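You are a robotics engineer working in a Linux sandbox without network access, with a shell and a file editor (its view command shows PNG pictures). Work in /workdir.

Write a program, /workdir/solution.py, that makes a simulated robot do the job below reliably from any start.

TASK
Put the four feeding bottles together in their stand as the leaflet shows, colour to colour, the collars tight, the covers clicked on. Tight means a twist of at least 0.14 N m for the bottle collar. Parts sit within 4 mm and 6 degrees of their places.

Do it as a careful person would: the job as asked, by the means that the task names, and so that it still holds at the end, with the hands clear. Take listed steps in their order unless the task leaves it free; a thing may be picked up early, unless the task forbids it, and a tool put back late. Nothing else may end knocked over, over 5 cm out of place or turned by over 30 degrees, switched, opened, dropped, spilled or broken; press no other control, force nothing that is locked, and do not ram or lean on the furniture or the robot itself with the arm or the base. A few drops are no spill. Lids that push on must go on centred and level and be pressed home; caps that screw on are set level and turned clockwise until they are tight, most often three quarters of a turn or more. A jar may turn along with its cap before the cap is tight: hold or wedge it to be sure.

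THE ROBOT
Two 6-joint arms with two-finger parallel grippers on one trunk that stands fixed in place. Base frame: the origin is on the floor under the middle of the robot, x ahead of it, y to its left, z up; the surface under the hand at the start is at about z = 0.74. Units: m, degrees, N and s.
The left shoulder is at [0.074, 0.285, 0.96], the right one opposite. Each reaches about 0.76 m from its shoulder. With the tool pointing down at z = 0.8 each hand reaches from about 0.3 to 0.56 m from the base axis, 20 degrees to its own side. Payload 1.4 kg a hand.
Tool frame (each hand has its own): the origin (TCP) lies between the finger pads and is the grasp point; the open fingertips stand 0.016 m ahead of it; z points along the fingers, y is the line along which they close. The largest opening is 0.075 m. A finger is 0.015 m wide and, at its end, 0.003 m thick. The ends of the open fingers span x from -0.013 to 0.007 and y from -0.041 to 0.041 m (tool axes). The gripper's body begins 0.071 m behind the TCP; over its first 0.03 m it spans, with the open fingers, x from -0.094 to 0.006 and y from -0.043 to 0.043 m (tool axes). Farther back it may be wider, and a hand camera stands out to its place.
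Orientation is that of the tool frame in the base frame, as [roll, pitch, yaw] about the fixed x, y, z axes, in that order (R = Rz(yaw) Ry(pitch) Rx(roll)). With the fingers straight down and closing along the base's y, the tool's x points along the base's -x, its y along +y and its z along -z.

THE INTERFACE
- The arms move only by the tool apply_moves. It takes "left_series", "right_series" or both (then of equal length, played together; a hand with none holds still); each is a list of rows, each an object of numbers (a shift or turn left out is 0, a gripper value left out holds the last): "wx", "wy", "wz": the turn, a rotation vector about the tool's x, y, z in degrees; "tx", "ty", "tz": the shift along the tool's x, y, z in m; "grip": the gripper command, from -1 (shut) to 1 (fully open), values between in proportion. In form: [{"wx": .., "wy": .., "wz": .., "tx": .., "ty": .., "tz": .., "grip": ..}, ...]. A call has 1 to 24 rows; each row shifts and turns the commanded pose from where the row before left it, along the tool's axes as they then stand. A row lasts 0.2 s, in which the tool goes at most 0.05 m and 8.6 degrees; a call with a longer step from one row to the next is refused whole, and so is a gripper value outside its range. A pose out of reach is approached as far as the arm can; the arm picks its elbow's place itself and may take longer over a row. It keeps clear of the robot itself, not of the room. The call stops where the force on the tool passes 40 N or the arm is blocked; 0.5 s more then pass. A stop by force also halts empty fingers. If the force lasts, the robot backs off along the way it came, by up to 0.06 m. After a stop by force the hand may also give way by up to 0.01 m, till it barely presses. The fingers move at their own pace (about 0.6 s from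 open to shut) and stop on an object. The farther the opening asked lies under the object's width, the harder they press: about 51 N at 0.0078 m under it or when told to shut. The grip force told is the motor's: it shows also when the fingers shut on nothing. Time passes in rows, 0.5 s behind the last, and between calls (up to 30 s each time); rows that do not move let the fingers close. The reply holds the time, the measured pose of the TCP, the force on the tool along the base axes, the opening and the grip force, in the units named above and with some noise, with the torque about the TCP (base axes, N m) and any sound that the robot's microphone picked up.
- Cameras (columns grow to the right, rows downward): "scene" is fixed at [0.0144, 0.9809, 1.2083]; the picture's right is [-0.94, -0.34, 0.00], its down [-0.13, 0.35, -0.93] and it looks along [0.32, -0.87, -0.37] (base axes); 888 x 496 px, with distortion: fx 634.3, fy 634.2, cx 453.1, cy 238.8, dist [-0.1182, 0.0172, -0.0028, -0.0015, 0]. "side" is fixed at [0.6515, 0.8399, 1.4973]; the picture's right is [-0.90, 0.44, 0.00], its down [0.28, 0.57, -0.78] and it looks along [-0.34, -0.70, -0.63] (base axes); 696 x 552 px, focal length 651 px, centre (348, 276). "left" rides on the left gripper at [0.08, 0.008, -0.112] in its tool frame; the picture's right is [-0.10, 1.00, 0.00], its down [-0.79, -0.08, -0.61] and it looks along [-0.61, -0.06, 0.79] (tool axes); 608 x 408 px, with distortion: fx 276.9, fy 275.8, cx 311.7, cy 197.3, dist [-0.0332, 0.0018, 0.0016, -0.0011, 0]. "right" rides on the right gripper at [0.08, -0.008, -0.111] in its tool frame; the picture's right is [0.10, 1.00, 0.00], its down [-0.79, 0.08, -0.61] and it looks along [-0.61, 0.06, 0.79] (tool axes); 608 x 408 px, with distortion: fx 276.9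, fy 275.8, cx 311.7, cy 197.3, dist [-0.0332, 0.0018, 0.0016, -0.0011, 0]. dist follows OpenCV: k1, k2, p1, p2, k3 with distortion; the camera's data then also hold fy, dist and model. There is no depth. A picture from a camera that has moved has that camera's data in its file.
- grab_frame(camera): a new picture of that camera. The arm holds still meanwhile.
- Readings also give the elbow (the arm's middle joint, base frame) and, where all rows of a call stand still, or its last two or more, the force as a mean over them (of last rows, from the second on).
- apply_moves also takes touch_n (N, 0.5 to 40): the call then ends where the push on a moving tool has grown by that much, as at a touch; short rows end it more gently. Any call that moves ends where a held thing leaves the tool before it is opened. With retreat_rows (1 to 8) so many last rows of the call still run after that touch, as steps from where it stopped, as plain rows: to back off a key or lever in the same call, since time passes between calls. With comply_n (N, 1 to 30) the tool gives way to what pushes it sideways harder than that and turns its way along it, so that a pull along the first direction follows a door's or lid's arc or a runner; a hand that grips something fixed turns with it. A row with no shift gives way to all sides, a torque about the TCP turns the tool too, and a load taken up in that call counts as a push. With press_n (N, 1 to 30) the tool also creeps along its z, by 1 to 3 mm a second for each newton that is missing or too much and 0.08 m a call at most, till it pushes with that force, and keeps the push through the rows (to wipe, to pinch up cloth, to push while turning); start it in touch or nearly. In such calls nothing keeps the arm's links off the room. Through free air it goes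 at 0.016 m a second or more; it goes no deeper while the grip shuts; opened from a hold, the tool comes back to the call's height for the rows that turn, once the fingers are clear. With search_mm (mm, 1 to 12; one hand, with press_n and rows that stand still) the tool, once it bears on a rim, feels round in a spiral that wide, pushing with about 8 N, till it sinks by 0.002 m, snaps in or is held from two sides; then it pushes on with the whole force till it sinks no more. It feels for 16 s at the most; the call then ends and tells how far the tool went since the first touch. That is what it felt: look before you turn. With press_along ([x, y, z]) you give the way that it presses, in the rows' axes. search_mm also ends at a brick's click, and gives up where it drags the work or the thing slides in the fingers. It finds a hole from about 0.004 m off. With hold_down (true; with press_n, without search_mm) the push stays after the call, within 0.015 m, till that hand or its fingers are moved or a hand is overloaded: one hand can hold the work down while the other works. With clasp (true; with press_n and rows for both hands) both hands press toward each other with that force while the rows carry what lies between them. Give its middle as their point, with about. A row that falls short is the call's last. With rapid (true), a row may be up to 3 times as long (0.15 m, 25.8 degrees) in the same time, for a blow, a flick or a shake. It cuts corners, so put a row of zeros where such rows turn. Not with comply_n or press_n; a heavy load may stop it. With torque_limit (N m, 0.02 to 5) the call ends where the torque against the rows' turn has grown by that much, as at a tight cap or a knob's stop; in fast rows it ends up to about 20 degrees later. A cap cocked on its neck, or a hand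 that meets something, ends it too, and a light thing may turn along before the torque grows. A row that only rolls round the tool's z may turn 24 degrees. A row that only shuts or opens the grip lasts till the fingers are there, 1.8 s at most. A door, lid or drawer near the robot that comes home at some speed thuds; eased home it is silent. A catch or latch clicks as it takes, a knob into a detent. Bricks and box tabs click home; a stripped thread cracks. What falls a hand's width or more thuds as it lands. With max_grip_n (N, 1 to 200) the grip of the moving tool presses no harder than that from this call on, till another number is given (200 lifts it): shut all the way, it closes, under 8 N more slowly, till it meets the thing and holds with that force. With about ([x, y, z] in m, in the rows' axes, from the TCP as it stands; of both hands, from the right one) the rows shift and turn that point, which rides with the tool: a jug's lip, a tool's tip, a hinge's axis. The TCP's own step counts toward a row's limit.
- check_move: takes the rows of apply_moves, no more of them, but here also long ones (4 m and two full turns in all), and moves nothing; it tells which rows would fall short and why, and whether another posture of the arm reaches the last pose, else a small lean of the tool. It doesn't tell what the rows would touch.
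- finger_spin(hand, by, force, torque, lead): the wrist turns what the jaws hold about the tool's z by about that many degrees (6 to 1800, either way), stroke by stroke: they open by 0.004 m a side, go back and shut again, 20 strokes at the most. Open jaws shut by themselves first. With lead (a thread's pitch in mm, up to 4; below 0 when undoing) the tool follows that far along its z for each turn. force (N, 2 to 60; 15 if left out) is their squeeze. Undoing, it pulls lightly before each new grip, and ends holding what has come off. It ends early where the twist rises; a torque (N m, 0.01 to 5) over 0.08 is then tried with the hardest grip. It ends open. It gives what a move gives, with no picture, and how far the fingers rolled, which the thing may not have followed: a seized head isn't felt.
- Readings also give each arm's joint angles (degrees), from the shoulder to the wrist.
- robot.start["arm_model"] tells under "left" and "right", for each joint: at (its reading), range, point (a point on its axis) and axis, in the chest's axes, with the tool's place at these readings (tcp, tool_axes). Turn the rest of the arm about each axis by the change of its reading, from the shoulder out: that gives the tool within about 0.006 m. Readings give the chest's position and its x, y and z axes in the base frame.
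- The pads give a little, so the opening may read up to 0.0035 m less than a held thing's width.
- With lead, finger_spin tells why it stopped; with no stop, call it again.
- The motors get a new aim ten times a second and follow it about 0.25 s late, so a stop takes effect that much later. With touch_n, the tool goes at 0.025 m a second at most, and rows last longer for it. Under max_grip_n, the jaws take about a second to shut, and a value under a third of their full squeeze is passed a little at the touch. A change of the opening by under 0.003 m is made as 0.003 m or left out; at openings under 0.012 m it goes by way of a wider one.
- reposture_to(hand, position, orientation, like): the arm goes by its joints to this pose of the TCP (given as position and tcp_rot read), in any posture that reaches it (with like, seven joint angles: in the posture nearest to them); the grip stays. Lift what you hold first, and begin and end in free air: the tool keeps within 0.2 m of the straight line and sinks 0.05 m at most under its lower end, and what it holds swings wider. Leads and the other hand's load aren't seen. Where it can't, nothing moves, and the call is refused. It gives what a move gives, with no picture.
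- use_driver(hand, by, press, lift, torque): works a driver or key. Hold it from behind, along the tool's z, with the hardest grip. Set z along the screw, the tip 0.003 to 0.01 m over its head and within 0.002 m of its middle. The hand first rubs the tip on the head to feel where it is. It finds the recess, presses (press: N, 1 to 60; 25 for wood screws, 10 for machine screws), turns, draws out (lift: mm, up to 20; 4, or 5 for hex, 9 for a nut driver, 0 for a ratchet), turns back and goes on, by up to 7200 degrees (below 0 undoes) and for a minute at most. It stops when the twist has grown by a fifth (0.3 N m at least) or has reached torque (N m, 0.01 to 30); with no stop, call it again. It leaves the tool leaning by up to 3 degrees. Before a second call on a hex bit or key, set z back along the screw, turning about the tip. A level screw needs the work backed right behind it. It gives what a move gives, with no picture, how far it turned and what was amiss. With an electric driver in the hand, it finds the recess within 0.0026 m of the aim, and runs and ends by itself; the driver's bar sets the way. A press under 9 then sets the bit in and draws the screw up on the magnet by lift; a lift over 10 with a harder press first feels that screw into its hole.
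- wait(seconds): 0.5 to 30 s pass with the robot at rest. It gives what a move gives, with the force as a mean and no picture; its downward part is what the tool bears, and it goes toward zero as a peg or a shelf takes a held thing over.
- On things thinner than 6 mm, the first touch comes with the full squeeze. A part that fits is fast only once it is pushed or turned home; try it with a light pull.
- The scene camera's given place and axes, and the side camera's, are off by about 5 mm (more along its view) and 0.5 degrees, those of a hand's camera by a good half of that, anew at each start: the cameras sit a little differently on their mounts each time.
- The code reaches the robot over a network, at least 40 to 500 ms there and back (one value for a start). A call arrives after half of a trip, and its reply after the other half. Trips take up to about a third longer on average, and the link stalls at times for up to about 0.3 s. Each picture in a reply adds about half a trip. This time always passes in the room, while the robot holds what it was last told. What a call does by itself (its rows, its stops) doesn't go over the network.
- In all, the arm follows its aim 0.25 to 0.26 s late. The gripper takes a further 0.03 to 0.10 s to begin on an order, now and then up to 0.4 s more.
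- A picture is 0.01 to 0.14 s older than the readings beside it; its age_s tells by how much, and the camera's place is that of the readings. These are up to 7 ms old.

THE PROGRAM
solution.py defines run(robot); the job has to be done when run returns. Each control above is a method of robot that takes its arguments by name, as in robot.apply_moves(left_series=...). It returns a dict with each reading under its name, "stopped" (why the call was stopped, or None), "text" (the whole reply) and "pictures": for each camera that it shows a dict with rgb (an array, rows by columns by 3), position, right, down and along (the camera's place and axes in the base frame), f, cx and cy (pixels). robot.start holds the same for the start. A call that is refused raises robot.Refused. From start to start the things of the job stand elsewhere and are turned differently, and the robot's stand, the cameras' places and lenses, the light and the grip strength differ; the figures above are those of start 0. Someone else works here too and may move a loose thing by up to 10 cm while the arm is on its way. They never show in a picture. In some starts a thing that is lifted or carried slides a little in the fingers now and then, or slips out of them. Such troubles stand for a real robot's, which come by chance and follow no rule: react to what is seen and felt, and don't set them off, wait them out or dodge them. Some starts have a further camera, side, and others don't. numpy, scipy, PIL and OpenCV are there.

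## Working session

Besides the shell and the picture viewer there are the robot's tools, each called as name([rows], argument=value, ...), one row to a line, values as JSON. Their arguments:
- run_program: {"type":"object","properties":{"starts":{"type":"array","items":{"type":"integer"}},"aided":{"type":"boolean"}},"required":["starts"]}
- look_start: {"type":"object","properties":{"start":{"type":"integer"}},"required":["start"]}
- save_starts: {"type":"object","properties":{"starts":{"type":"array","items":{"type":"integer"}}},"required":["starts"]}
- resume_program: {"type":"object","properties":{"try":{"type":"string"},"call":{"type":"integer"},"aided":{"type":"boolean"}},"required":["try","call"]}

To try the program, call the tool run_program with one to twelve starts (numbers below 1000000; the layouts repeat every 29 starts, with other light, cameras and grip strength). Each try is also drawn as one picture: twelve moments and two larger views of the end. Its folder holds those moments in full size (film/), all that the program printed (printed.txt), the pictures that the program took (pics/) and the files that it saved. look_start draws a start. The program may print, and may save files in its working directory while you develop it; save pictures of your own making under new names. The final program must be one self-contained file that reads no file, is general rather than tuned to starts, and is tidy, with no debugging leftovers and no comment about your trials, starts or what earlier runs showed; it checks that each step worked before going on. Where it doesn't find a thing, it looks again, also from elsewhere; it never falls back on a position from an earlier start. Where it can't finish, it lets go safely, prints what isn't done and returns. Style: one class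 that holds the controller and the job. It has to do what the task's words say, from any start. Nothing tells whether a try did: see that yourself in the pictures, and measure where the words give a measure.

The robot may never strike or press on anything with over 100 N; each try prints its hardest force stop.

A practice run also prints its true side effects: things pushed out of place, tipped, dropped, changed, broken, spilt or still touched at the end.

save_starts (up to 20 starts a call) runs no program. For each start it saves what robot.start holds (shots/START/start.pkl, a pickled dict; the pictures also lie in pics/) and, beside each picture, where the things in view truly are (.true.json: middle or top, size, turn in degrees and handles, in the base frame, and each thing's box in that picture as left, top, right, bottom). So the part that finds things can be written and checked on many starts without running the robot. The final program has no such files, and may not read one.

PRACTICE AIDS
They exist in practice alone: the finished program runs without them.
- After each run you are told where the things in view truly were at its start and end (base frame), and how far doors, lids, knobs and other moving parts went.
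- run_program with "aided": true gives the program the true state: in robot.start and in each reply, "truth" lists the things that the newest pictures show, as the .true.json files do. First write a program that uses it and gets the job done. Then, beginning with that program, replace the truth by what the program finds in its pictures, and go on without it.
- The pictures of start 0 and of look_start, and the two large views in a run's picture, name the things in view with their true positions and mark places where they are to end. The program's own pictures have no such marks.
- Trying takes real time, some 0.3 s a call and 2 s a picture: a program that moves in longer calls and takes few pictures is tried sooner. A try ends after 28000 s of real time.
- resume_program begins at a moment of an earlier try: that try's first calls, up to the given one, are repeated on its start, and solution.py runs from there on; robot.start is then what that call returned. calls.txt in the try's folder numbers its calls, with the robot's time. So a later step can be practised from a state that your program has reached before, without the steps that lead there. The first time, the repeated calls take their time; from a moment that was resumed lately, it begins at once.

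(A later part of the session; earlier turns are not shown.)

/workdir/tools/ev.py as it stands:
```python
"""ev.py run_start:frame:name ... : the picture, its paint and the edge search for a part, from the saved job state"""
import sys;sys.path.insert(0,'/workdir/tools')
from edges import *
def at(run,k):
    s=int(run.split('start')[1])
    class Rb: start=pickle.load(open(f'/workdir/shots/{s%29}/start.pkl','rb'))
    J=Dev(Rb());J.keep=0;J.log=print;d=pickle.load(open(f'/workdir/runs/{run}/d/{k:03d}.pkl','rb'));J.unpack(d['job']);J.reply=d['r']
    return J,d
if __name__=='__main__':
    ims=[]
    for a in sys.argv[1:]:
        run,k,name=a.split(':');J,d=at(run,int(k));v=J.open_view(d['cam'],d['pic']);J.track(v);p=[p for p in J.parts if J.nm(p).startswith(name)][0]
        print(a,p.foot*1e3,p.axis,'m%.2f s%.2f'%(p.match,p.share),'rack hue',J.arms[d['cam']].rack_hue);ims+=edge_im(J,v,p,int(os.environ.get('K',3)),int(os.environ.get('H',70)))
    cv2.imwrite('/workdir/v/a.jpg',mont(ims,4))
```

```bash
cd /workdir && cat src/i_job.py; cat lib/dev.py; cat tools/full.py tools/build.sh tools/ed.py
```

```text
    # ------------------------------------------------------------ screwing and pressing

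    def stack(self, ring):
        """The parts that sit in a ring, from the bottle up."""
        return [part for part in self.parts if part.ring is ring and part.fitted]

    def wedged(self, poses, ring, leans):
        """Poses that go along with a bottle as it is leant in its ring by these rotation vectors."""
        lift = 0.02 * np.sin(np.minimum(norm(leans), 7 * DEG))
        return shifted(swung(poses, self.stack(ring)[0].foot + 0.016 * UP, leans), np.multiply.outer(lift, UP))

    def bearing_costs(self, hand, poses, way, gap, point, force, skip=()):
        """The costs of poses in which a point of the tool is to push, as the wrist gives way to that."""
        give = np.abs(yielding(self.solve(hand, poses), point, force)[..., 3:]).max(-1) / DEG
        strain = (give / 7) ** 2 + np.select([give < 10, give < 12.5], [0, TIGHT_SPOT], np.inf)
        return self.costs(hand, poses, way, gap, skip) + strain

    def side_pushes(self, ring, size):
        """Level pushes of that size, each with a cost. They go more along the stand than across, not to tip it."""
        pose = self.stand()[0]
        inward = pose[:3, 1] * np.sign(pose[:3, 1] @ (pose[:3, 3] - ring.foot))
        ways = [(0, 0), (180, 0.3), (45, 1), (-45, 1), (135, 1.2), (-135, 1.2)] if size else [(0, 0)]
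        return [(size * turn(2, angle * DEG) @ inward, cost) for angle, cost in ways]

    def choose_stroke(self, collar, force, push, longest):
        """The best clockwise stroke round a collar, bearing down with that force or less and pushing it aside."""
        grip, best = GRIPS["collar"][0], Record(cost=np.inf)
        centre = self.seat(collar)[0] + grip.height * UP
        tilts = np.arange(-55, 56, 5) * DEG
        poses = poses_round(centre, UP, tilts, PINCH)
        for down, penalty in ((force, 0), (0.85 * force, 3), (0.7 * force, 6)):
            for hand in SIDE if best.cost > penalty + 5 else []:
                upright = self.bearing_costs(hand, poses, 0.04 * UP, 0.06, PINCH, -down * UP) + np.c_[tilts] ** 2
                for side, cost in self.side_pushes(collar.ring, push):
                    cost, lean = cost + upright + penalty, WEDGE * np.cross(UP, unit(side))
                    if push and cost.min() + 2.5 < best.cost:
                        cost += self.bearing_costs(hand, self.wedged(poses, collar.ring, lean), 0 * UP, grip.width,
                                                   PINCH, side - down * UP, self.stack(collar.ring)) / 2
                    worst = cost
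                    for steps in range(1, round(longest / SPINS[1]) + 1):
                        worst = np.maximum(worst, np.roll(cost, steps, 1))
                        total = worst.min() + 2.5 * longest / SPINS[steps]
                        if steps > 1 and total < best.cost:
                            pose = shifted(poses.reshape(-1, 4, 4)[worst.argmin()], -centre)
                            best = Record(cost=total, hand=hand, force=down, push=side, lean=lean, pose=pose,
                                          angle=SPINS[steps])
        if not np.isfinite(best.cost):
            raise RuntimeError("no hand can turn it")
        return best

    def turn_collar(self, collar, stroke, start):
        """Grips the collar, turns it through one stroke and lets go. It is tight if it stops the wrist twice."""
        hand, centre = stroke.hand, carry(start, PINCH[None])[0]

        def sweep(first, last, rows, **options):
            """Moves between two states: the angle turned, the share of the bottle's lean, and the push."""
            angle, share, force = np.linspace(first, last, rows + 1)[1:].T
            poses = self.wedged(swung(start, centre, -np.c_[angle] * UP), collar.ring, np.c_[share] * stroke.lean)
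            return self.bear(hand, poses, PINCH, force, np.c_[share] * stroke.push / stroke.force - UP, **options)

        self.set_gap(hand, 0, 40)
        if abs(self.gap(hand) - GRIPS["collar"][0].width) > 0.005:
            raise RuntimeError("the fingers have missed it")
        sweep((0, 0, 0), (0, 0, stroke.force), 5)
        wedge, angle, stops = stroke.lean.any(), 0.0, 0
        if wedge:
            sweep((0, 0, stroke.force), (0, 1, stroke.force), 6)
        while True:
            rows = int((stroke.angle - angle) / ((3.3 if wedge else 7) * DEG)) + 1
            stop = sweep((angle, 1, stroke.force), (stroke.angle, 1, stroke.force), rows, torque_limit=TIGHT_TORQUE)
            turned = (start[:3, :3] @ self.tool(hand)[:3, :3].T @ rotation(stroke.lean))[:2, 0]
            angle = (np.arctan2(turned[1], turned[0]) + 1) % (2 * np.pi) - 1
            stops += "torque" in str(stop)
            if stops == 2 or "torque" not in str(stop) or angle > stroke.angle - 5 * DEG:
                break
            sweep((angle, 1, 0), (angle, 1, stroke.force), 5)
        force = 0 if stop else stroke.force
        if wedge:
            sweep((angle, 1, force), (angle, 0, force), 4)
        sweep((angle, 0, force), (angle, 0, 0), 4 if force else 1)
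        self.set_gap(hand, 0.06)
        back = np.linspace(angle, 0, 2 + int(abs(angle) / (7.5 * DEG)))
        self.go(hand, self.solve(hand, swung(start, centre, -np.c_[back] * UP)))
        return stops == 2

    def screw(self, collar, stroke, angle):
        """Turns a collar stroke by stroke till it is tight, by that angle at most. Returns whether it is tight."""
        hand, stack = stroke.hand, self.stack(collar.ring)

        def start(height=0.0):
            return shifted(stroke.pose, self.seat(collar)[0] + (GRIPS["collar"][0].height - 0.002 + height) * UP)

        self.park(other_hand(hand))
        self.set_gap(hand, 0.06)
        if norm(self.miss(hand, start())[0]) > 0.005 or self.miss(hand, start())[1] > 3 * DEG:
            self.travel(hand, self.solve(hand, start(0.04)))
            self.look(hand)
            self.settle(hand, start(0.03), 0.002)
            self.glide(hand, start(0.002), 0.012)
        tight = False
        while angle > 0 and not tight:
            self.settle(hand, start(), 0.0015)
            tight, angle = self.turn_collar(collar, stroke, start()), angle - stroke.angle
            self.unsettle(collar.ring, 1 + stroke.lean.any())
            self.doubt([collar], [0, 0, 0.0015], 0.01)
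            self.look(hand)
        self.rise(hand, 0.04)
        return tight

    def tighten(self, collar):
        """Runs the collar down with the bottle pushed on the stand, then wedges the bottle in its ring to finish."""
        self.screw(collar, self.choose_stroke(collar, 11, 0, 210 * DEG), 560 * DEG)
        if not any(self.screw(collar, self.choose_stroke(collar, 15, push, 70 * DEG), 200 * DEG) for push in (4, 5.5)):
            raise RuntimeError("it does not come tight")
        bottle = self.stack(collar.ring)[0]
        self.tie(collar, bottle, TIGHT_SEAT, [0.0005, 0.0005, 0.003], 0.04)
        self.verify(collar, fresh=True)
        if (collar.foot - bottle.foot)[2] > TIGHT_SEAT + 0.0025:
            raise RuntimeError("it has not gone down its thread")

    def click(self, cover):
        """Presses a cover home with the shut fingertips."""
        bottle = self.stack(cover.ring)[0]

        def top():
            return bottle.foot + (HANDLING["cover"].seat + PROFILES["cover"][-1, 1]) * bottle.axis

        tilts, choices = np.arange(-55, 56, 2.5) * DEG, []
        for hand in SIDE:
            for slant in (0, 0.07, 0.14):  # a push that slants outwards spares the wrist of a stretched arm
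                out = slant * unit((top() - arm_base(hand)) * [1, 1, 0])
                poses = poses_round(-0.045 * out, UP, tilts, FINGERTIP)
                cost = self.bearing_costs(hand, shifted(poses, top()), 0.04 * UP, 0, FINGERTIP, 20 * (out - UP), [cover])
                cost += 1.5 * np.c_[tilts] ** 2 + 6 * slant
                choices.append((cost.min(), hand, out - UP, poses.reshape(-1, 4, 4)[cost.argmin()]))
        cost, hand, way, pose = min(choices, key=lambda choice: choice[0])
        if not np.isfinite(cost):
            raise RuntimeError("no hand can press it")
        self.park(other_hand(hand))
        self.set_gap(hand, 0, 20)
        self.travel(hand, self.solve(hand, shifted(pose, top() + 0.04 * UP)))
        self.look(hand)
        self.settle(hand, shifted(pose, top() + 0.008 * UP), 0.0015)
        self.glide(hand, shifted(pose, top()), 0.004)
        force = 0
        while "snap" not in self.heard and force < 32:
            force += 8
            if self.bear(hand, shifted(pose, top()), FINGERTIP, np.linspace(force - 8, force, 5)[1:], way):
                force = 0
                break
        self.bear(hand, shifted(pose, top()), FINGERTIP, np.linspace(force, 0, 6)[1:], way)
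        self.rise(hand, 0.04)
        self.set_gap(hand, 0.06)
        self.unsettle(cover.ring)
        self.verify(cover, fresh=True)
        if "snap" not in self.heard:
            raise RuntimeError("it has not clicked")

    # ------------------------------------------------------------ the job

    def seat(self, part):
        """Where a part's foot and axis belong."""
        if part.kind == "bottle":
            return part.ring.foot + PLATE * UP, UP
        bottle = self.stack(part.ring)[0]
        return bottle.foot + HANDLING[part.kind].seat * bottle.axis, bottle.axis.copy()

    def off_seat(self, part):
        """How far a part is from its seat, and by what angle."""
        foot, axis = self.seat(part)
        return norm(part.foot - foot + HANDLING[part.kind].rim * (part.axis - axis)), angle_between(part.axis, axis)

    @staticmethod
    def apart(part, point):
        """How far a part's axis passes from a point, seen from above."""
        return norm((part.foot + np.linspace(0, PROFILES[part.kind][-1, 1], 7)[:, None] * part.axis - point)[:, :2]).min()

    def unsettle(self, ring, scale=1):
        """Allows for what a touch may have done to a bottle in its ring, and to the stand."""
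        standing = self.rings + [part for part in self.parts if part.fitted and part.ring]
        self.doubt(standing, scale * np.array([0.0005, 0.0005, 0]), [0, 0, 0.004 * scale], ring.foot)
        if self.stack(ring):
            self.doubt(self.stack(ring), [0.001, 0.001, 0], 0.003)

    def verify(self, part, fresh=False):
        """Makes sure that a fitted part shows on its seat. If not, it and those above it count as loose."""
        how = HANDLING[part.kind]
        for tried in range(4):
            if fresh or tried:
                self.inspect(part.foot + GRIPS[part.kind][0].height * part.axis, 0.2)
            shift, angle = self.off_seat(part)
            seen = part.match > 0.45 and part.share > 0.15
            if seen and shift < 0.005 and angle < 8 * DEG:
                return
            self.doubt([part], 0.002 * tried, 0.08 * tried, part.foot + how.rim * part.axis)
        for other in self.stack(part.ring):
            if other.index[0] >= part.index[0]:
                other.fitted = other.done = False
        part.lost = not seen
        raise RuntimeError(f"the {part.kind} does not sit in its place")

    def make_way(self, others):
        """Takes the first of these parts that a hand can get at to a free spot. Returns whether there was one."""
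        for other in others:
            plan = self.plan(other, aside=True)
            if np.isfinite(plan.cost):
                self.pick(other, plan)
                self.lay_down(other, plan.spot)
                return True
        return False

    def bring(self, part):
        """Takes a part to its seat, or a step nearer to it. Returns whether it is there."""
        shift, angle = self.off_seat(part)
        if shift > 0.004 or angle > 7 * DEG:
            loose = [other for other in self.parts[4:] if other is not part and not (other.lost or other.fitted)]
            if self.make_way(other for other in loose if self.apart(other, part.ring.foot) < 0.03 or (
                    part.kind == "bottle" != other.kind and not part.setbacks // 3 and self.walled_in(other))):
                return False
            plan = self.plan(part)
            if plan.cost > TIGHT_SPOT and self.make_way(
                    other for other in loose if self.in_the_way(other, part, plan.cost)):
                return False
            if not np.isfinite(plan.cost):
                raise RuntimeError("no hand can get it to its place")
            self.pick(part, plan)
            if plan.spot:
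                self.lay_down(part, plan.spot)
                return False
            self.heard = ""
            self.put(part, lambda: self.seat(part), HANDLING[part.kind].pauses)
            self.unsettle(part.ring)
            if part.kind == "bottle":
                self.tie(part, part.ring, PLATE, [0.0015, 0.0015, 0.0003], 0.012)
            else:
                self.tie(part, self.stack(part.ring)[0], HANDLING[part.kind].seat, 0.0015,
                         0.015 if part.kind == "cover" else 0.035)
            part.fitted = True
            self.rise(plan.hand, 0.045)
            self.look(plan.hand)
        part.fitted = True
        self.verify(part)
        return True

    def advance(self, part):
        """Does the next thing that a part needs."""
        if not all(self.search(wanted) for wanted in (part.ring, part)):
            part.setbacks += 3
            raise RuntimeError("it is nowhere to be seen")
        if not part.fitted and not self.bring(part):
            part.setbacks += 0.5
            return
        if part.kind == "collar":
            self.verify(self.stack(part.ring)[2])
            self.tighten(part)
        elif part.kind == "cover":
            self.click(part)
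        part.done = True

    def next_part(self):
        """Of the parts whose turn it is by the leaflet, the one in hand or else the one that is easiest to take."""
        for level, kind in enumerate(HANDLING):
            due = [part for part in self.parts if part.kind == kind and not part.done and part.setbacks < MOST_SETBACKS
                   and sum(below.done for below in self.stack(part.ring)) == level]
            due = [part for part in due if part.setbacks // 3 == min(other.setbacks for other in due) // 3]
            if len(due) > 1:
                return min(due, key=lambda part: 0 if part.setbacks or part.fitted or part.lost else min(
                    self.grasps(hand, part, GRIPS[kind][0])[1].min() for hand in SIDE))
            if due:
                return due[0]
        return None

    def share_out(self):
        """Gives each part its ring: by colour, and the vents and teats in their order from right to left."""
        for kind in HANDLING:
            parts, rings = [part for part in self.parts if part.kind == kind], self.rings
            if parts[0].paint == parts[1].paint:
                parts, rings = (sorted(things, key=lambda thing: thing.foot[1]) for things in (parts, rings))
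            for part, ring in zip(parts, rings):
                part.ring = ring

    def work(self):
        while part := self.next_part():
            try:
                self.advance(part)
            except (RuntimeError, self.robot.Refused) as trouble:
                print(f"The {part.kind} for the {part.ring.paint} ring: {trouble}.")
                part.setbacks += 1
                self.recover()

    def finish(self):
        """Lets go of everything, takes the hands clear, and tells what is not done."""
        for hand in SIDE:
            try:
                self.let_go(hand)
                self.park(hand)
            except (RuntimeError, self.robot.Refused) as trouble:
                print(f"The {hand} hand is not parked: {trouble}.")
        left = [f"a {part.paint} {part.kind}" for part in self.parts[4:] if not part.done]
        print("Not done: " + ", ".join(left) + "." if left else "All four bottles are put together.")

    def run(self):
        try:
            self.survey()
            self.share_out()
            self.work()
        except (RuntimeError, self.robot.Refused) as trouble:
            print(f"Stopped: {trouble}.")
        self.finish()


def run(robot):
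    BottleJob(robot).run()
from devtools import *
import time,traceback,re
class Wrap:
    def __init__(s,robot,n=0): s.r=robot;s.start=robot.start;s.n=n;s.f=open('log.txt','a');s.truth=None;s.t=0
    def log(s,*a): print(*a,file=s.f,flush=True)
    def __getattr__(s,name):
        if name=='Refused': return s.r.Refused
        def f(**k):
            r=getattr(s.r,name)(**k);s.n+=1
            if r.get('truth'): s.truth=r['truth']
            if 'time_s' in r:
                s.t=r['time_s'];hs=[h for h in SIDE if h+'_series' in k or k.get('hand')==h] or list(SIDE)
                o=' '.join('%s=%s'%(a,len(b) if a.endswith('series') else np.round(b,4) if not isinstance(b,str) else b) for a,b in k.items())
                s.log('  #%d %.1f %s'%(s.n,s.t,o if name=='apply_moves' else name+' '+o),*['%s %s F%s T%s g%.1f/%.0f'%(r[h+'_position'],r[h+'_tcp_rot'],r[h+'_force'],r[h+'_torque'],r[h+'_finger_gap']*1e3,r[h+'_gripper_force']) for h in hs],
                   *[l for l in r['text'].split('\n') if not re.match('time_s|left_|right_|chest|truth|.*joints allow',l)],*([a+'='+str(b) for a,b in r.items() if not re.match('time_s|left_|right_|chest|truth|text|pictures|stopped|.*joints allow',a)]))
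            return r
        return f
class Dev(BottleJob):
    keep=2;cap=2500;EXTRA=('surveyed','work_area','heard','eyes')
    def __init__(s,robot):
        super().__init__(Wrap(robot));s.npic=0;s.log=s.robot.log;os.makedirs('d',exist_ok=True);s.tag=''
    def open_view(s,hand,pic):
        if s.keep: pickle.dump(dict(cam=hand,tag=s.tag,pic=pic,r={k:v for k,v in s.reply.items() if k not in('pictures','text','truth')},job=s.pack() if s.keep>1 else None),open('d/%03d.pkl'%s.npic,'wb'))
        return super().open_view(hand,pic)
    def look(s,hand):
        was=[p.lost for p in s.parts];v=super().look(hand);cv2.imwrite('d/%03d.jpg'%s.npic,overlay(s,v,2)[:620],[1,85])
        s.log('  look %d #%d %s'%(s.npic,s.robot.n,hand),' '.join('%s%s%d'%(p.kind[:3],p.paint[0],p.match*100) for p in s.parts if p.known and p.shown>=8),*['%s:%s%s'%('LOST' if p.lost else 'FOUND',s.nm(p),np.round(p.foot*1e3)) for p,w in zip(s.parts,was) if w!=p.lost and s.surveyed]);s.npic+=1;s.tell();return v
    watch=None
    def tell(s):
        if s.watch is None or not s.robot.truth: return
        s.log('  TRUTH',*['%s %s yaw %.0f tilt %.0f;'%(KN[t['name']],np.round(np.array(t['centre'])*1e3),t['yaw'],t['tilt']) for t in s.robot.truth if t['name']=='bottle stand' or KN.get(t['name']) in('bottle','collar') and norm((t['centre']-s.watch.foot)[:2])<.04])
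    def tighten(s,p):
        s.watch=p.ring
        try: super().tighten(p)
        finally: s.watch=None
    def nm(s,p): return p.kind+str((p.index[0]-2*ARM_SIZE)//6%4)+p.paint[0]
    def advance(s,p):
        if s.robot.t>s.cap: raise SystemError('cap')
        s.nstep=getattr(s,'nstep',0)+1;s.save('%d'%s.robot.n);s.log('STEP',s.nm(p),'ring',p.ring.paint,'setbacks',p.setbacks,'t %.0f cpu %.0f'%(s.robot.t,time.process_time()),p.foot*1e3,p.axis)
        try: super().advance(p)
        except Exception as e: s.log('TROUBLE',s.nm(p),repr(e),[f.name for f in traceback.extract_tb(e.__traceback__)][2:]);raise
    def plan(s,p,aside=False):
        t=time.process_time();r=super().plan(p,aside);s.log(' PLAN %.1f'%r.cost,*([s.nm(p),r.hand,'h%.0f'%(r.grip.height*1e3),'z',r.pose[:3,2],'lean %.0f'%(angle_between(-r.pose[:3,2],p.axis)/DEG),r.spot] if np.isfinite(r.cost) else []),'cpu %.1f'%(time.process_time()-t));return r
    def check_hold(s,p,*A,**K):
        s.old=p.foot.copy(),p.axis.copy()
        try: return super().check_hold(p,*A,**K)
        finally: s.log(' HOLD',s.nm(p),p.foot*1e3,p.axis*100,'m%.2f s%.2f g%.1f'%(p.match,p.share,s.gap(p.hand)*1e3),*(['SLID',d*1e3,'%.0f'%a] if ((a:=angle_between(p.axis,s.old[1])/DEG)>4)|(norm(d:=p.foot-s.old[0]+p.grip.height*(p.axis-s.old[1]))>.0025) else []))
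    def let_go(s,h):
        p=s.arms[h].held
        if p and p.ring: f,a=s.where(p);s.log(' LETGO',s.nm(p),(f-s.seat(p)[0])*1e3 if p.kind=='bottle' or s.stack(p.ring) else f*1e3,a*100)
        super().let_go(h)
    def verify(s,p,fresh=False):
        try: super().verify(p,fresh)
        finally: s.log(' VERIFY',s.nm(p),(p.foot+HANDLING[p.kind].rim*(p.axis-s.seat(p)[1])-s.seat(p)[0])*1e3,p.axis*100,'m%.2f s%.2f'%(p.match,p.share))
    def choose_stroke(s,*a):
        r=super().choose_stroke(*a);s.log(' STROKE',r.hand,'cost %.1f angle %.0f'%(r.cost,r.angle/DEG),'z',r.pose[:3,2],'lean',r.lean/DEG);return r
    def film(s,tag,cams=('side',)):
        for c in cams:
            if c in s.robot.start['pictures'] or 1:
                try: r=s.robot.grab_frame(camera=c)
                except Exception: continue
                cv2.imwrite('d/%s_%s.jpg'%(tag,c),np.asarray(r['pictures'][c]['rgb'])[...,::-1])
    def pack(s):
        ix=lambda p:None if p is None else [q is p for q in s.parts].index(True)
        enc=lambda v:('part',ix(v)) if any(v is q for q in s.parts) else v
        return dict(state=s.state.copy(),cov=s.cov.astype(np.float32),parts=[{k:enc(v) for k,v in vars(p).items() if k not in('foot','axis')} for p in s.parts],
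            arms={h:{k:enc(v) for k,v in vars(a).items() if k!='state'} for h,a in s.arms.items()},posts=s.posts,boxes=s.boxes,n=s.robot.n,npic=s.npic,
            extra={k:getattr(s,k) for k in getattr(s,'EXTRA',()) if hasattr(s,k)})
    def unpack(s,d):
        dec=lambda v:s.parts[v[1]] if isinstance(v,tuple) and v and isinstance(v[0],str) and v[0]=='part' else v
        s.state[:]=d['state'];s.cov=d['cov'].astype(float);s.posts=d['posts'];s.boxes=d['boxes'];s.robot.n=d['n'];s.npic=d['npic']
        for p,v in zip(s.parts,d['parts']): vars(p).update({k:dec(x) for k,x in v.items()})
        for h,v in d['arms'].items(): vars(s.arms[h]).update({k:dec(x) for k,x in v.items()})
        vars(s).update(d['extra']);s.random=d.get('rng',s.random)
    def save(s,name):
        d=s.pack();d['cov']=s.cov.copy();d['rng']=s.random;pickle.dump(d,open('ck_%s.pkl'%name,'wb'));s.log('CHECKPOINT',name,s.robot.n)
    def get(s,kind,paint=None,near=None):
        c=[p for p in s.parts if p.kind==kind and p.known and paint in(None,p.paint)]
        return c[0] if near is None else min(c,key=lambda p:norm((p.foot+p.axis*PROFILES[kind][-1,1]/2)[:2]-near))
def guarded(J,f):
    try: f()
    except BaseException:
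        J.log(traceback.format_exc());J.save('crash');raise
def startno(): return int(re.search(r'start(\d+)',os.getcwd()).group(1))
def resumed(robot,path):
    import copy
    st=pickle.load(open('/workdir/shots/%d/start.pkl'%(startno()%29),'rb'));real=robot.start
    class R:
        start=st;Refused=robot.Refused
        def __getattr__(s,n): return getattr(robot,n)
    J=Dev(R());J.unpack(pickle.load(open(path,'rb')));J.reply=real
    if 'time_s' not in real: J.call('wait',seconds=0.5)
    if not all('aim' in a for a in pickle.load(open(path,'rb'))['arms'].values()):
        for h in SIDE: J.arms[h].aim=read_pose(J.reply,h)
    if not all('lag' in a for a in pickle.load(open(path,'rb'))['arms'].values()):
        for h in SIDE: J.arms[h].q=inverse(J.arms[h].aim)
    return J
import sys;sys.path.insert(0,'/workdir/lib')
from dev import *
def run(robot):
    J=Dev(robot)
    guarded(J,J.run);J.log('END t %.0f cpu %.0f pics %d calls %d'%(J.robot.t,time.process_time(),J.npic,J.robot.n),'not done',[J.nm(p) for p in J.parts[4:] if not p.done])
#!/bin/bash
cat /workdir/src/[a-z]_*.py > /workdir/lib/job.py
def sub(f,a,b,n=1):
    f='/workdir/'+f; s=open(f).read(); assert a in s,(f,a); open(f,'w').write(s.replace(a,b) if n==0 else s.replace(a,b,n))
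```

```bash
cd /workdir && sed -i "s/^sub('/sub('src\//" /tmp/e1.py && python3 /tmp/e1.py && tools/build.sh && cat tools/holds.py && sed -n 100,125p src/d_see.py
```

```text
"""holds.py run [kinds] : replays every hold with the present code; also with a false 4 mm slide put in"""
import sys;sys.path.insert(0,'/workdir/tools')
from ev import *
import re,multiprocessing as mp
def seqs(run,kinds):
    for f in sorted(glob.glob('/workdir/runs/%s*/log.txt'%run)):
        r=f.split('/')[-2];cur=[];k=None
        for l in open(f):
            if l.startswith('  look'): k=int(l.split()[1])
            elif l.startswith(' HOLD'): cur.append((k,l.split()[1],float(re.search(r' m([\d.]+)',l).group(1))))
            elif re.match(' LETGO|TROUBLE|STEP',l):
                if cur and cur[0][1][:-2] in kinds and (len(cur)>1 or l[0]=='T') and fresh: yield r,cur
                cur=[];fresh=l[0]!='T'
            if l.startswith('STEP'): fresh=True
def one(a):
    r,cur=a;res=[]
    for slide in (0,1):
        est=None;ms=[]
        for n,(k,name,m) in enumerate(cur):
            J,d=at(r,k);J.log=lambda *a:0;p=[p for p in J.parts if J.nm(p)==name][0];ix=p.index
            if est is None: first=J.state[ix].copy();est=first.copy(),np.diag([1e-6]*3+[1e-4]*3)
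            J.state[ix]=est[0];J.cov[ix]=0;J.cov[:,ix]=0;J.cov[np.ix_(ix,ix)]=est[1]
            if slide and n==min(1,len(cur)-1): p.foot[:]+=0.004*unit(J.tool(p.hand)[2,:3]*[1,0,1])
            def look(h): v=J.open_view(d['cam'],d['pic']);J.track(v);return v
            J.look=look;BottleJob.check_hold(J,p,False);est=J.state[ix].copy(),J.cov[np.ix_(ix,ix)].copy();ms.append(p.match)
        h=p.grip.height;res.append((est[0],ms))
    def diff(a,b): return (a[:3]+h*a[3:]-b[:3]-h*b[3:])*1e3,np.cross(b[3:],a[3:])[1]/DEG
    return r[9:],cur[0][0],name,[c[2] for c in cur],res[0][1],diff(res[0][0],first),diff(res[1][0],res[0][0]),np.arctan2(-first[3],-first[5])/DEG
if __name__=='__main__':
    S=list(seqs(sys.argv[1],(sys.argv[2] if len(sys.argv)>2 else 'bottle vent teat collar cover').split()))
    with mp.Pool(2) as P: R=P.map(one,S,1)
    for kind in HANDLING:
        Q=[x for x in R if x[2][:-2]==kind]
        if not Q: continue
        print(kind,len(Q),'old m %.2f new m %.2f'%tuple(np.mean(sum((x[i] for x in Q),[])) for i in(3,4)),'moved med %.1f swing med %.1f; perturbed err med %.1f p90 %.1f'%(np.median([norm(x[5][0]) for x in Q]),np.median([abs(x[5][1]) for x in Q]),*np.percentile([norm(x[6][0]) for x in Q],[50,90])))
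        for x in Q:
            if min(x[4])<.5 or abs(x[5][1])>4 or norm(x[6][0])>2.5 or abs(x[6][1])>3 or norm(x[5][0])>4.5: print('  ',*x[:3],'lean %.0f'%x[7],np.array(x[3]),np.array(x[4]),'moved',x[5][0].round(1),'%.0f'%x[5][1],'pert',x[6][0].round(1),'%.0f'%x[6][1])
        view.hand, view.q = hand, inverse(shifted(view.pose @ np.linalg.inv(arm.mount), -arm_base(hand)))
        keep = np.exp(-norm(view.q - arm.looked_from) / (30 * DEG))
        drift, arm.looked_from = arm.index[DRIFT], view.q
        self.state[drift] *= keep
        self.cov[drift] *= keep
        self.cov[:, drift] *= keep
        self.cov[drift, drift] += (1.03 - keep ** 2) * ARM_SPREAD[DRIFT] ** 2
        self.aim(view)
        nudged = self.camera(hand, arm.state + 1e-5 * np.eye(ARM_SIZE), view.q)[1] @ np.linalg.inv(view.pose)
        view.twists = np.c_[nudged[:, :3, 3], rotation_vector(nudged[:, :3, :3])].T / 1e-5
        covered = np.zeros(view.rgb.shape[:2], np.uint8)
        body = np.array([[x, y, z] for x in (-0.094, 0.008) for y in (-0.07, 0.07) for z in (-0.09, -0.064)])
        for corners in [finger_corners(self.gap(hand), side) for side in (1, -1)] + [body]:
            pixels = project(view, carry(view.tool, corners)).astype(np.int32)
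            cv2.fillConvexPoly(covered, cv2.convexHull(pixels), 1)
        margin = int(7 + 3000 * np.sqrt(np.diag(self.cov)[arm.index[MOUNT_SHIFT]].max()))
        view.covered = cv2.dilate(covered, np.ones((margin, margin))) > 0
        return view

    def camera(self, hand, state, q):
        tool = true_arm(hand, state, q)[1]
        return tool, tool @ self.arms[hand].mount @ make_pose(state[..., MOUNT_SHIFT],
                                                              rotation(state[..., MOUNT_TURN]))

    def aim(self, view):
        view.tool, view.pose = self.camera(view.hand, self.arms[view.hand].state, view.q)
```

```bash
cd /workdir && time timeout 560 python3 tools/holds.py 028 > /tmp/holds1.txt 2>&1; cut -c1-200 /tmp/holds1.txt
```

```text
bottle 41 old m 0.95 new m 0.96 moved med 1.1 swing med 0.4; perturbed err med 0.3 p90 3.1
   30 44 bottle3g lean 45 [0.98 0.97 0.83] [0.99 1.   0.85] moved [0.5 1.1 0. ] 0 pert [ 1.  -0.1 -3. ] -2
   31 38 bottle1b lean 15 [0.99 0.98 0.98] [0.99 0.97 0.98] moved [-0.5 -0.7 -0.7] 0 pert [ 2.   0.2 -5. ] -0
   35 38 bottle0p lean 30 [0.97 0.83 0.86] [0.97 0.93 0.96] moved [-0.5  0.5 -0.2] 0 pert [ 1.3  0.1 -3.6] -1
   37 48 bottle2y lean 35 [0.97 0.99 0.99] [0.97 0.99 0.99] moved [-0.9 -1.2 -0.3] 1 pert [ 1.3  0.1 -3.5] -1
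   55 26 bottle1b lean 35 [0.99 0.97 0.97] [0.99 0.98 0.97] moved [-0.4 -0.2 -1. ] 0 pert [ 1.5 -0.2 -4. ] -1
vent 61 old m 0.88 new m 0.91 moved med 2.7 swing med 1.0; perturbed err med 0.6 p90 1.5
   30 50 vent2p lean 70 [0.97 0.84 0.8 ] [0.96 0.87 0.53] moved [-2.2  0.9 -0.2] 1 pert [ 1.8 -0.2  2.2] -0
   30 69 vent0p lean -60 [1.   0.89 0.13] [0.89 0.92 0.87] moved [-4.6  0.9 -0.1] -1 pert [ 0.8  0.1 -1.1] 0
   35 56 vent2p lean 70 [0.94 0.84 0.4 ] [0.95 0.93 0.99] moved [-2.9  0.6  2.6] 1 pert [-3.5  0.  -2.5] -0
   35 69 vent1p lean 60 [0.95 0.88 0.58] [0.96 0.98 0.93] moved [-4.9  0.6  2. ] 1 pert [-0.  0.  0.] 0
   37 90 vent1p lean 95 [0.99 0.91 0.85] [0.99 0.95 0.93] moved [-4.6 -1.   1. ] 1 pert [-0.3 -0.1  0.4] -0
   41 54 vent0p lean 85 [1.   0.91 0.99 0.93] [1.   0.48 0.38 0.95] moved [-1.1 -0.3  2.8] -13 pert [-0.6 -0.1  0.8] -2
   41 80 vent1p lean 70 [0.95 0.89 0.88] [0.96 0.92 0.97] moved [-3.3 -0.3  3.7] 2 pert [-0.1  0.   0.1] 0
   50 62 vent3p lean 75 [0.92 0.92 0.85] [0.92 0.93 0.85] moved [ 0.1 -0.3  0.5] 1 pert [ 1.6  0.1 -6.2] -2
   50 93 vent0p lean 85 [0.99 0.88 0.9 ] [0.99 0.88 0.89] moved [2.3 0.3 3.9] 0 pert [  3.2  -0.7 -10.3] -0
teat 56 old m 0.77 new m 0.82 moved med 1.8 swing med 1.1; perturbed err med 0.7 p90 2.3
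   31 103 teat0y lean 90 [0.95 0.61] [0.92 0.48] moved [ 2.8 -0.1 -0.3] 0 pert [-4.6 -0.4  6.5] 17
   31 184 teat0y lean 84 [0.83 0.06] [0.8  0.88] moved [ 1.1 -0.2 -1.8] -1 pert [-5.6 -0.2  0.7] 30
   31 192 teat0y lean 90 [0.74 0.55] [0.75 0.91] moved [ 2.4 -0.2 -3.3] -3 pert [-3.  -0.1 -0.7] 3
   31 202 teat0y lean 85 [0.86 0.26] [0.86 0.82] moved [ 0.6 -0.1  0.8] -1 pert [-3.  -0.1 -0. ] 2
   50 132 teat3y lean 85 [0.73 0.16] [0.7  0.88] moved [-0.1  0.3 -4.6] -2 pert [-7.   0.4  2.7] 24
   53 100 teat3y lean 15 [0.76 0.82 0.78] [0.69 0.8  0.85] moved [ 1.9  0.3 -3.5] 1 pert [ 1.2 -0.1 -2.7] -0
   53 109 teat3y lean 31 [0.74 0.89 0.82] [0.87 0.91 0.86] moved [-3.6  0.4  6.5] 2 pert [ 0.2  0.  -0.4] -0
collar 47 old m 0.87 new m 0.92 moved med 1.3 swing med 0.3; perturbed err med 0.1 p90 0.2
   37 36 collar1b lean 50 [0.65 0.66 0.63] [0.88 0.85 0.85] moved [-4.4 -1.3 -2.9] 0 pert [-0.1 -0.   0.1] -0
cover 61 old m 0.77 new m 0.76 moved med 1.2 swing med 0.9; perturbed err med 0.7 p90 4.0
   30 192 cover3g lean 15 [0.59 0.57 0.62] [0.87 0.73 0.45] moved [ 0.4  0.5 -0.2] 1 pert [-2.4 -1.1  4.1] -0
   35 225 cover0p lean 35 [0.76 0.8  0.74] [0.77 0.76 0.64] moved [-0.4  0.4  3.4] 5 pert [ 0.2  0.1 -0.3] -0
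   35 271 cover2y lean 47 [0.51 0.91] [0.67 0.95] moved [3.4 0.3 3.6] 1 pert [-0.3  0.   0.4] -0
   41 211 cover2y lean 48 [0.62 0.81 0.96] [0.71 0.94 0.84] moved [3.8 0.  4.5] 2 pert [-0.2  0.1  0.3] 0
   41 219 cover3g lean 35 [0.9  0.93 0.96 0.87] [0.84 0.84 0.84 0.85] moved [ 4.2 -0.   3.5] 6 pert [-0.4 -0.   0.8] -0
   51 209 cover2y lean 25 [0.5  0.68 0.67] [0.19 0.78 0.45] moved [-2.8  0.3 -2. ] 1 pert [ 1.  -0.  -0.5] 0
   55 169 cover2y lean 25 [0.28] [0.46] moved [ 0.3 -0.7  0.1] 0 pert [-1.9  0.7 -3.7] -0
   55 176 cover2y lean 25 [0.3] [0.33] moved [0. 0. 0.] 0 pert [-1.7  0.  -3.6] 0
   55 184 cover2y lean 25 [0.14] [0.3] moved [0. 0. 0.] 0 pert [ 1.5 -0.4  2.7] 22
   55 191 cover0p lean 25 [0.99 0.88 0.87] [0.94 0.96 0.49] moved [ 0.  -0.6  0.1] 1 pert [ 0.5 -0.  -0.9] 0
   55 235 cover1b lean 75 [0.78 0.32] [0.69 0.61] moved [  3.5   0.2 -10.3] -9 pert [-0.1  0.2  0.1] -0
   55 253 cover2y lean 25 [0.25] [0.45] moved [0. 0. 0.] 0 pert [-1.7  0.  -3.6] 0
   55 260 cover2y lean 25 [0.31] [0.36] moved [0. 0. 0.] 0 pert [-1.7  0.  -3.6] 0
   55 267 cover2y lean 26 [0.34] [0.4] moved [0. 0. 0.] 0 pert [-1.7  0.  -3.6] 0
   55 283 cover2y lean 25 [0.29] [0.37] moved [-0.  0. -0.] 0 pert [ 0.2 -0.9 -1.7] 18
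   55 290 cover2y lean 25 [0.38] [0.35] moved [0. 0. 0.] 0 pert [-1.6  0.  -3.6] 0
   55 298 cover2y lean 25 [0.25] [0.35] moved [0. 0. 0.] 0 pert [-1.7  0.  -3.6] 0
real	3m7.125s
user	6m8.029s
sys	0m1.975s
```

```bash
cd /workdir && grep -n "look 5[3-8] " runs/028_start41/log.txt | cut -c1-150; awk '/look 53 /,/look 59 /' runs/028_start41/log.txt | cut -c1-220
```

```text
228:  look 53 #187 left rinp100 rinb100 riny100 ring100 botp96 botb98 boty93 venp100 venp100 teay81 covb100 covy70
233:  look 54 #192 left rinp94 rinb100 riny97 botp95 botb95 boty86 venp100 venp100 teay86 covb100 covy79
236:  look 55 #194 left venp54
239:  look 56 #196 left venp99
242:  look 57 #198 left botp90 botb88 venp92 covb64 covy41
254:  look 58 #208 left botp93 venp37 covb30
  look 53 #187 left rinp100 rinb100 riny100 ring100 botp96 botb98 boty93 venp100 venp100 teay81 covb100 covy70
  #188 303.4 left_series=2 [0.4343, 0.0686, 0.7746] [-156.5, 2.2, -160.3] F[-1.5, 0.3, 0.2] T[0.0, 0.02, 0.01] g47.3/0
  #189 304.2 left_series=1 [0.4331, 0.0683, 0.7706] [-156.3, 2.0, -160.3] F[-2.3, 0.6, 0.6] T[0.04, 0.01, 0.0] g47.3/0
  #190 306.0 left_series=1 max_grip_n=20 [0.4326, 0.0683, 0.7685] [-156.5, 2.0, -159.9] F[2.0, -0.5, -0.6] T[0.03, 0.0, 0.02] g32.4/18
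  #191 307.3 left_series=3 [0.434, 0.0671, 0.7994] [-156.7, 2.2, -160.0] F[1.0, 0.7, -0.6] T[0.02, -0.03, -0.01] g32.1/17
  look 54 #192 left rinp94 rinb100 riny97 botp95 botb95 boty86 venp100 venp100 teay86 covb100 covy79
 HOLD vent0p [90.43  0.12 14.5 ] [-99.71  -0.32  -7.63] m1.00 s0.60 g32.1
  #193 312.2 left_series=18 [0.533, -0.026, 0.9853] [-147.8, 86.9, -178.8] F[0.7, -0.6, 0.1] T[-0.01, 0.03, -0.03] g32.4/16
  look 55 #194 left venp54
 HOLD vent0p [85.55  1.13 36.87] [-95.53  -1.78 -29.52] m0.91 s0.64 g32.4 SLID [-1.11 -0.31  2.66] 13
  #195 314.4 left_series=2 [0.5356, -0.024, 0.9901] [-168.4, 74.5, 160.4] F[2.1, -2.0, -1.5] T[-0.01, -0.04, 0.0] g32.4/16
  look 56 #196 left venp99
 HOLD vent0p [85.6   1.09 37.08] [-95.36  -1.61 -30.05] m0.99 s0.64 g32.4
  #197 316.6 left_series=6 [0.5342, -0.0251, 0.9253] [-169.2, 73.8, 160.0] F[0.2, 0.7, 0.5] T[0.01, 0.01, 0.02] g32.4/16
  look 57 #198 left botp90 botb88 venp92 covb64 covy41
 HOLD vent0p [85.41  1.11 37.82] [-95.02  -1.58 -31.13] m0.93 s0.41 g32.4
  #199 317.9 left_series=1 [0.5339, -0.026, 0.9238] [-168.7, 73.4, 160.1] F[-3.5, 2.0, 1.0] T[-0.02, 0.01, 0.03] g32.4/16
  #200 319.0 left_series=2 [0.5322, -0.0259, 0.9078] [-169.0, 73.0, 159.7] F[0.1, -0.3, 0.7] T[0.03, 0.02, 0.0] g32.4/16
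  #201 319.9 left_series=1 [0.5327, -0.0265, 0.9023] [-169.9, 73.2, 158.9] F[0.9, -1.1, 1.1] T[-0.01, 0.12, -0.05] g32.4/16
  #202 320.9 left_series=1 [0.5324, -0.0263, 0.8964] [-169.9, 73.3, 158.9] F[-3.1, 3.7, 0.8] T[-0.03, 0.0, 0.0] g32.4/17
  #203 321.7 left_series=1 [0.5331, -0.0266, 0.8925] [-169.6, 73.6, 159.1] F[-0.9, 0.2, 1.5] T[-0.04, 0.05, -0.02] g32.4/16
  #204 322.6 left_series=1 [0.5344, -0.0271, 0.8917] [-169.0, 74.0, 159.7] F[-3.9, 2.4, 2.1] T[-0.02, -0.01, -0.02] g32.4/16
  #205 323.6 left_series=2 [0.5335, -0.0271, 0.893] [-169.7, 73.4, 159.1] F[-0.9, -0.1, -1.4] T[-0.05, -0.05, 0.0] g32.4/16
 LETGO vent0p [ 0.39 -0.4   9.17] [  0.29   0.17 100.  ]
  #206 324.7 left_series=1 max_grip_n=200 [0.5333, -0.0274, 0.8931] [-169.8, 73.4, 159.0] F[0.1, -0.3, -1.0] T[-0.02, -0.04, -0.03] g47.3/0
  #207 325.9 left_series=3 [0.534, -0.0278, 0.9429] [-169.9, 73.7, 159.0] F[0.3, -0.4, -0.3] T[-0.04, -0.02, 0.01] g47.3/0
  look 58 #208 left botp93 venp37 covb30
  #209 331.1 left_series=20 [0.2212, 0.5224, 1.0199] [-179.8, 10.0, -125.0] F[0.6, 0.7, 0.1] T[-0.01, -0.01, 0.0] g47.3/0
  #210 335.2 right_series=17 [0.5125, -0.031, 0.9422] [179.1, 38.5, -169.0] F[-1.6, -1.3, 0.0] T[0.0, 0.01, 0.01] g75.1/0
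  look 59 #211 right riny94 ring100 botb72 boty84 botg92 venp90 covy100
```

```bash
cd /workdir && for f in runs/028*/log.txt; do echo "== $f $(grep END $f | cut -c1-150)"; grep TROUBLE $f | cut -c9-170 | sed 's/RuntimeError//' | uniq -c; done
```

```text
== runs/028_start30/log.txt END t 2027 cpu 233 pics 206 calls 1060 not done []
      1 vent0p ('it does not go down on its place') ['bring', 'put']
      1 vent1p ('the fingers have missed it') ['bring', 'pick']
== runs/028_start31/log.txt END t 1791 cpu 460 pics 290 calls 1077 not done ['teat0y', 'teat2y', 'collar0p', 'collar1b', 'collar2y', 'collar3g', 'cover0p', 'cover1b', 'cover2y', 
      1 teat0y ('the teat does not sit in its place') ['bring', 'verify', 'verify']
      1 teat0y ('the hand cannot put it there') ['bring', 'put']
      1 teat0y ('it is not where it was') ['bring', 'pick']
      1 teat2y ('it does not go down on its place') ['bring', 'put']
      1 teat2y ('it is nowhere to be seen') []
      1 teat0y ('the left hand does not get to its place') ['bring', 'pick', 'settle']
      2 teat0y ('it is not where it was') ['bring', 'pick']
      1 teat2y ('it is nowhere to be seen') []
      1 teat0y ('it does not show in the fingers') ['bring', 'put', 'check_hold', 'check_hold']
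      1 teat0y ('the hand cannot put it there') ['bring', 'put']
      1 teat0y ('it does not show in the fingers') ['bring', 'put', 'check_hold', 'check_hold']
      1 collar0p ('the left arm was stopped: stopped in row 6 (left hand): the arm was blocked (hand on something outside); the commanded pose is now the meas
      2 collar0p ('it is not where it was') ['bring', 'pick']
      1 collar3g ('it is not where it was') ['bring', 'pick']
      1 collar3g ('it is nowhere to be seen') []
      1 collar0p ('it is not where it was') ['bring', 'pick']
      1 collar0p ('the right arm was stopped: stopped in row 3 (right hand): the force on the tool passed its limit at 40 N (the readings are from after the s
      1 collar0p ('the right arm was stopped: stopped in row 4 (right hand): the force on the tool passed its limit at 40 N (the readings are from after the s
      1 collar3g ('it is nowhere to be seen') []
      1 collar0p ('the right arm was stopped: stopped in row 4 (right hand): the force on the tool passed its limit at 40 N (the readings are from after the s
      1 collar0p ('the right arm was stopped: stopped in row 3 (right hand): the force on the tool passed its limit at 40 N (the readings are from after the s
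      1 collar0p ('the right arm was stopped: stopped in row 4 (right hand): the force on the tool passed its limit at 40 N (the readings are from after the s
== runs/028_start35/log.txt 
      1 teat1y ('it does not go down on its place') ['bring', 'put']
      1 teat3y ('the teat does not sit in its place') ['bring', 'verify', 'verify']
      2 collar0p ('it does not go down on its place') ['bring', 'put']
      1 cover1b ('the hand cannot put it there') ['bring', 'put']
      1 cover1b ('the right hand does not get to its place') ['bring', 'put', 'settle']
      1 cover1b ('the cover does not sit in its place') ['click', 'verify', 'verify']
      2 cover2y ('the hand cannot put it there') ['bring', 'put']
      1 cover2y ('it does not go down on its place') ['bring', 'put']
      1 cover1b ('it is not where it was') ['bring', 'pick']
== runs/028_start37/log.txt END t 2426 cpu 260 pics 255 calls 1374 not done ['cover2y']
      1 teat1y ('it does not show in the fingers') ['bring', 'put', 'check_hold', 'check_hold']
      1 collar0p ('the right arm was stopped: stopped in row 1 (right hand): the held thing left the tool; the commanded pose is now the measured one') ['brin
      3 cover0p ('the hand cannot put it there') ['bring', 'put']
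      1 cover2y ('the fingers have missed it') ['bring', 'pick']
      2 cover2y ('no hand can get it to its place') ['bring']
      1 cover0p ('it is not where it was') ['bring', 'pick']
      6 cover2y ('no hand can get it to its place') ['bring']
== runs/028_start40/log.txt END t 2196 cpu 321 pics 309 calls 1458 not done []
      1 bottle0p ('there is no room to set it down') ['bring', 'make_way', 'lay_down']
      1 vent1p ('the hand cannot put it there') ['bring', 'put']
      1 vent1p ('the right arm was stopped: stopped in row 4 (right hand): the held thing left the tool; the commanded pose is now the measured one') ['bring'
      1 vent1p ('it is not where it was') ['bring', 'pick']
      1 vent1p ('it does not go down on its place') ['bring', 'put']
      1 teat3y ('it does not go down on its place') ['bring', 'put']
      1 teat0y ('it does not go down on its place') ['bring', 'put']
      1 collar0p ('it does not go down on its place') ['bring', 'put']
      2 collar3g ('it does not go down on its place') ['bring', 'put']
== runs/028_start41/log.txt END t 1747 cpu 195 pics 232 calls 1221 not done []
      1 bottle3g ('the left arm was stopped: stopped in row 6 (left hand): the held thing left the tool; the commanded pose is now the measured one') ['bring'
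      3 cover3g ('the hand cannot put it there') ['bring', 'put']
== runs/028_start50/log.txt END t 2097 cpu 257 pics 247 calls 1230 not done []
      2 teat3y ('it does not show in the fingers') ['bring', 'put', 'check_hold', 'check_hold']
      1 collar1b ('it does not go down on its place') ['bring', 'put']
== runs/028_start51/log.txt END t 2029 cpu 266 pics 232 calls 1209 not done []
      1 vent2p ('it does not go down on its place') ['bring', 'put']
      1 vent1p ('the vent does not sit in its place') ['bring', 'verify', 'verify']
      1 vent0p ('the left hand does not get to its place') ['bring', 'put', 'settle']
      1 vent3p ('the left arm was stopped: stopped in row 1 (left hand): the force on the tool passed its limit at 42 N (the readings are from after the stop)
      1 cover3g ('it does not go down on its place') ['bring', 'put']
== runs/028_start53/log.txt END t 1964 cpu 259 pics 249 calls 1250 not done []
      1 teat2y ('it does not go down on its place') ['bring', 'put']
      1 teat3y ('the teat does not sit in its place') ['bring', 'verify', 'verify']
      1 teat1y ('the teat does not sit in its place') ['bring', 'verify', 'verify']
      1 teat1y ('it does not show in the fingers') ['bring', 'put', 'check_hold', 'check_hold']
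      1 teat0y ('it does not show in the fingers') ['bring', 'pick', 'check_hold', 'check_hold']
      1 collar3g ('it does not show in the fingers') ['bring', 'pick', 'check_hold', 'check_hold']
== runs/028_start55/log.txt END t 2021 cpu 242 pics 305 calls 1496 not done ['cover1b', 'cover2y']
      1 teat1y ('the teat does not sit in its place') ['bring', 'verify', 'verify']
      3 cover2y ('it does not show in the fingers') ['bring', 'pick', 'check_hold', 'check_hold']
      1 cover1b ('the cover does not sit in its place') ['click', 'verify', 'verify']
      1 cover1b ('it is not where it was') ['bring', 'pick']
      1 cover1b ('it does not go down on its place') ['bring', 'put']
      1 cover1b ('it does not show in the fingers') ['bring', 'put', 'check_hold', 'check_hold']
      2 cover1b ('it has not clicked') ['click']
      3 cover2y ('it does not show in the fingers') ['bring', 'pick', 'check_hold', 'check_hold']
      3 cover1b ('it has not clicked') ['click']
      3 cover2y ('it does not show in the fingers') ['bring', 'pick', 'check_hold', 'check_hold']
```

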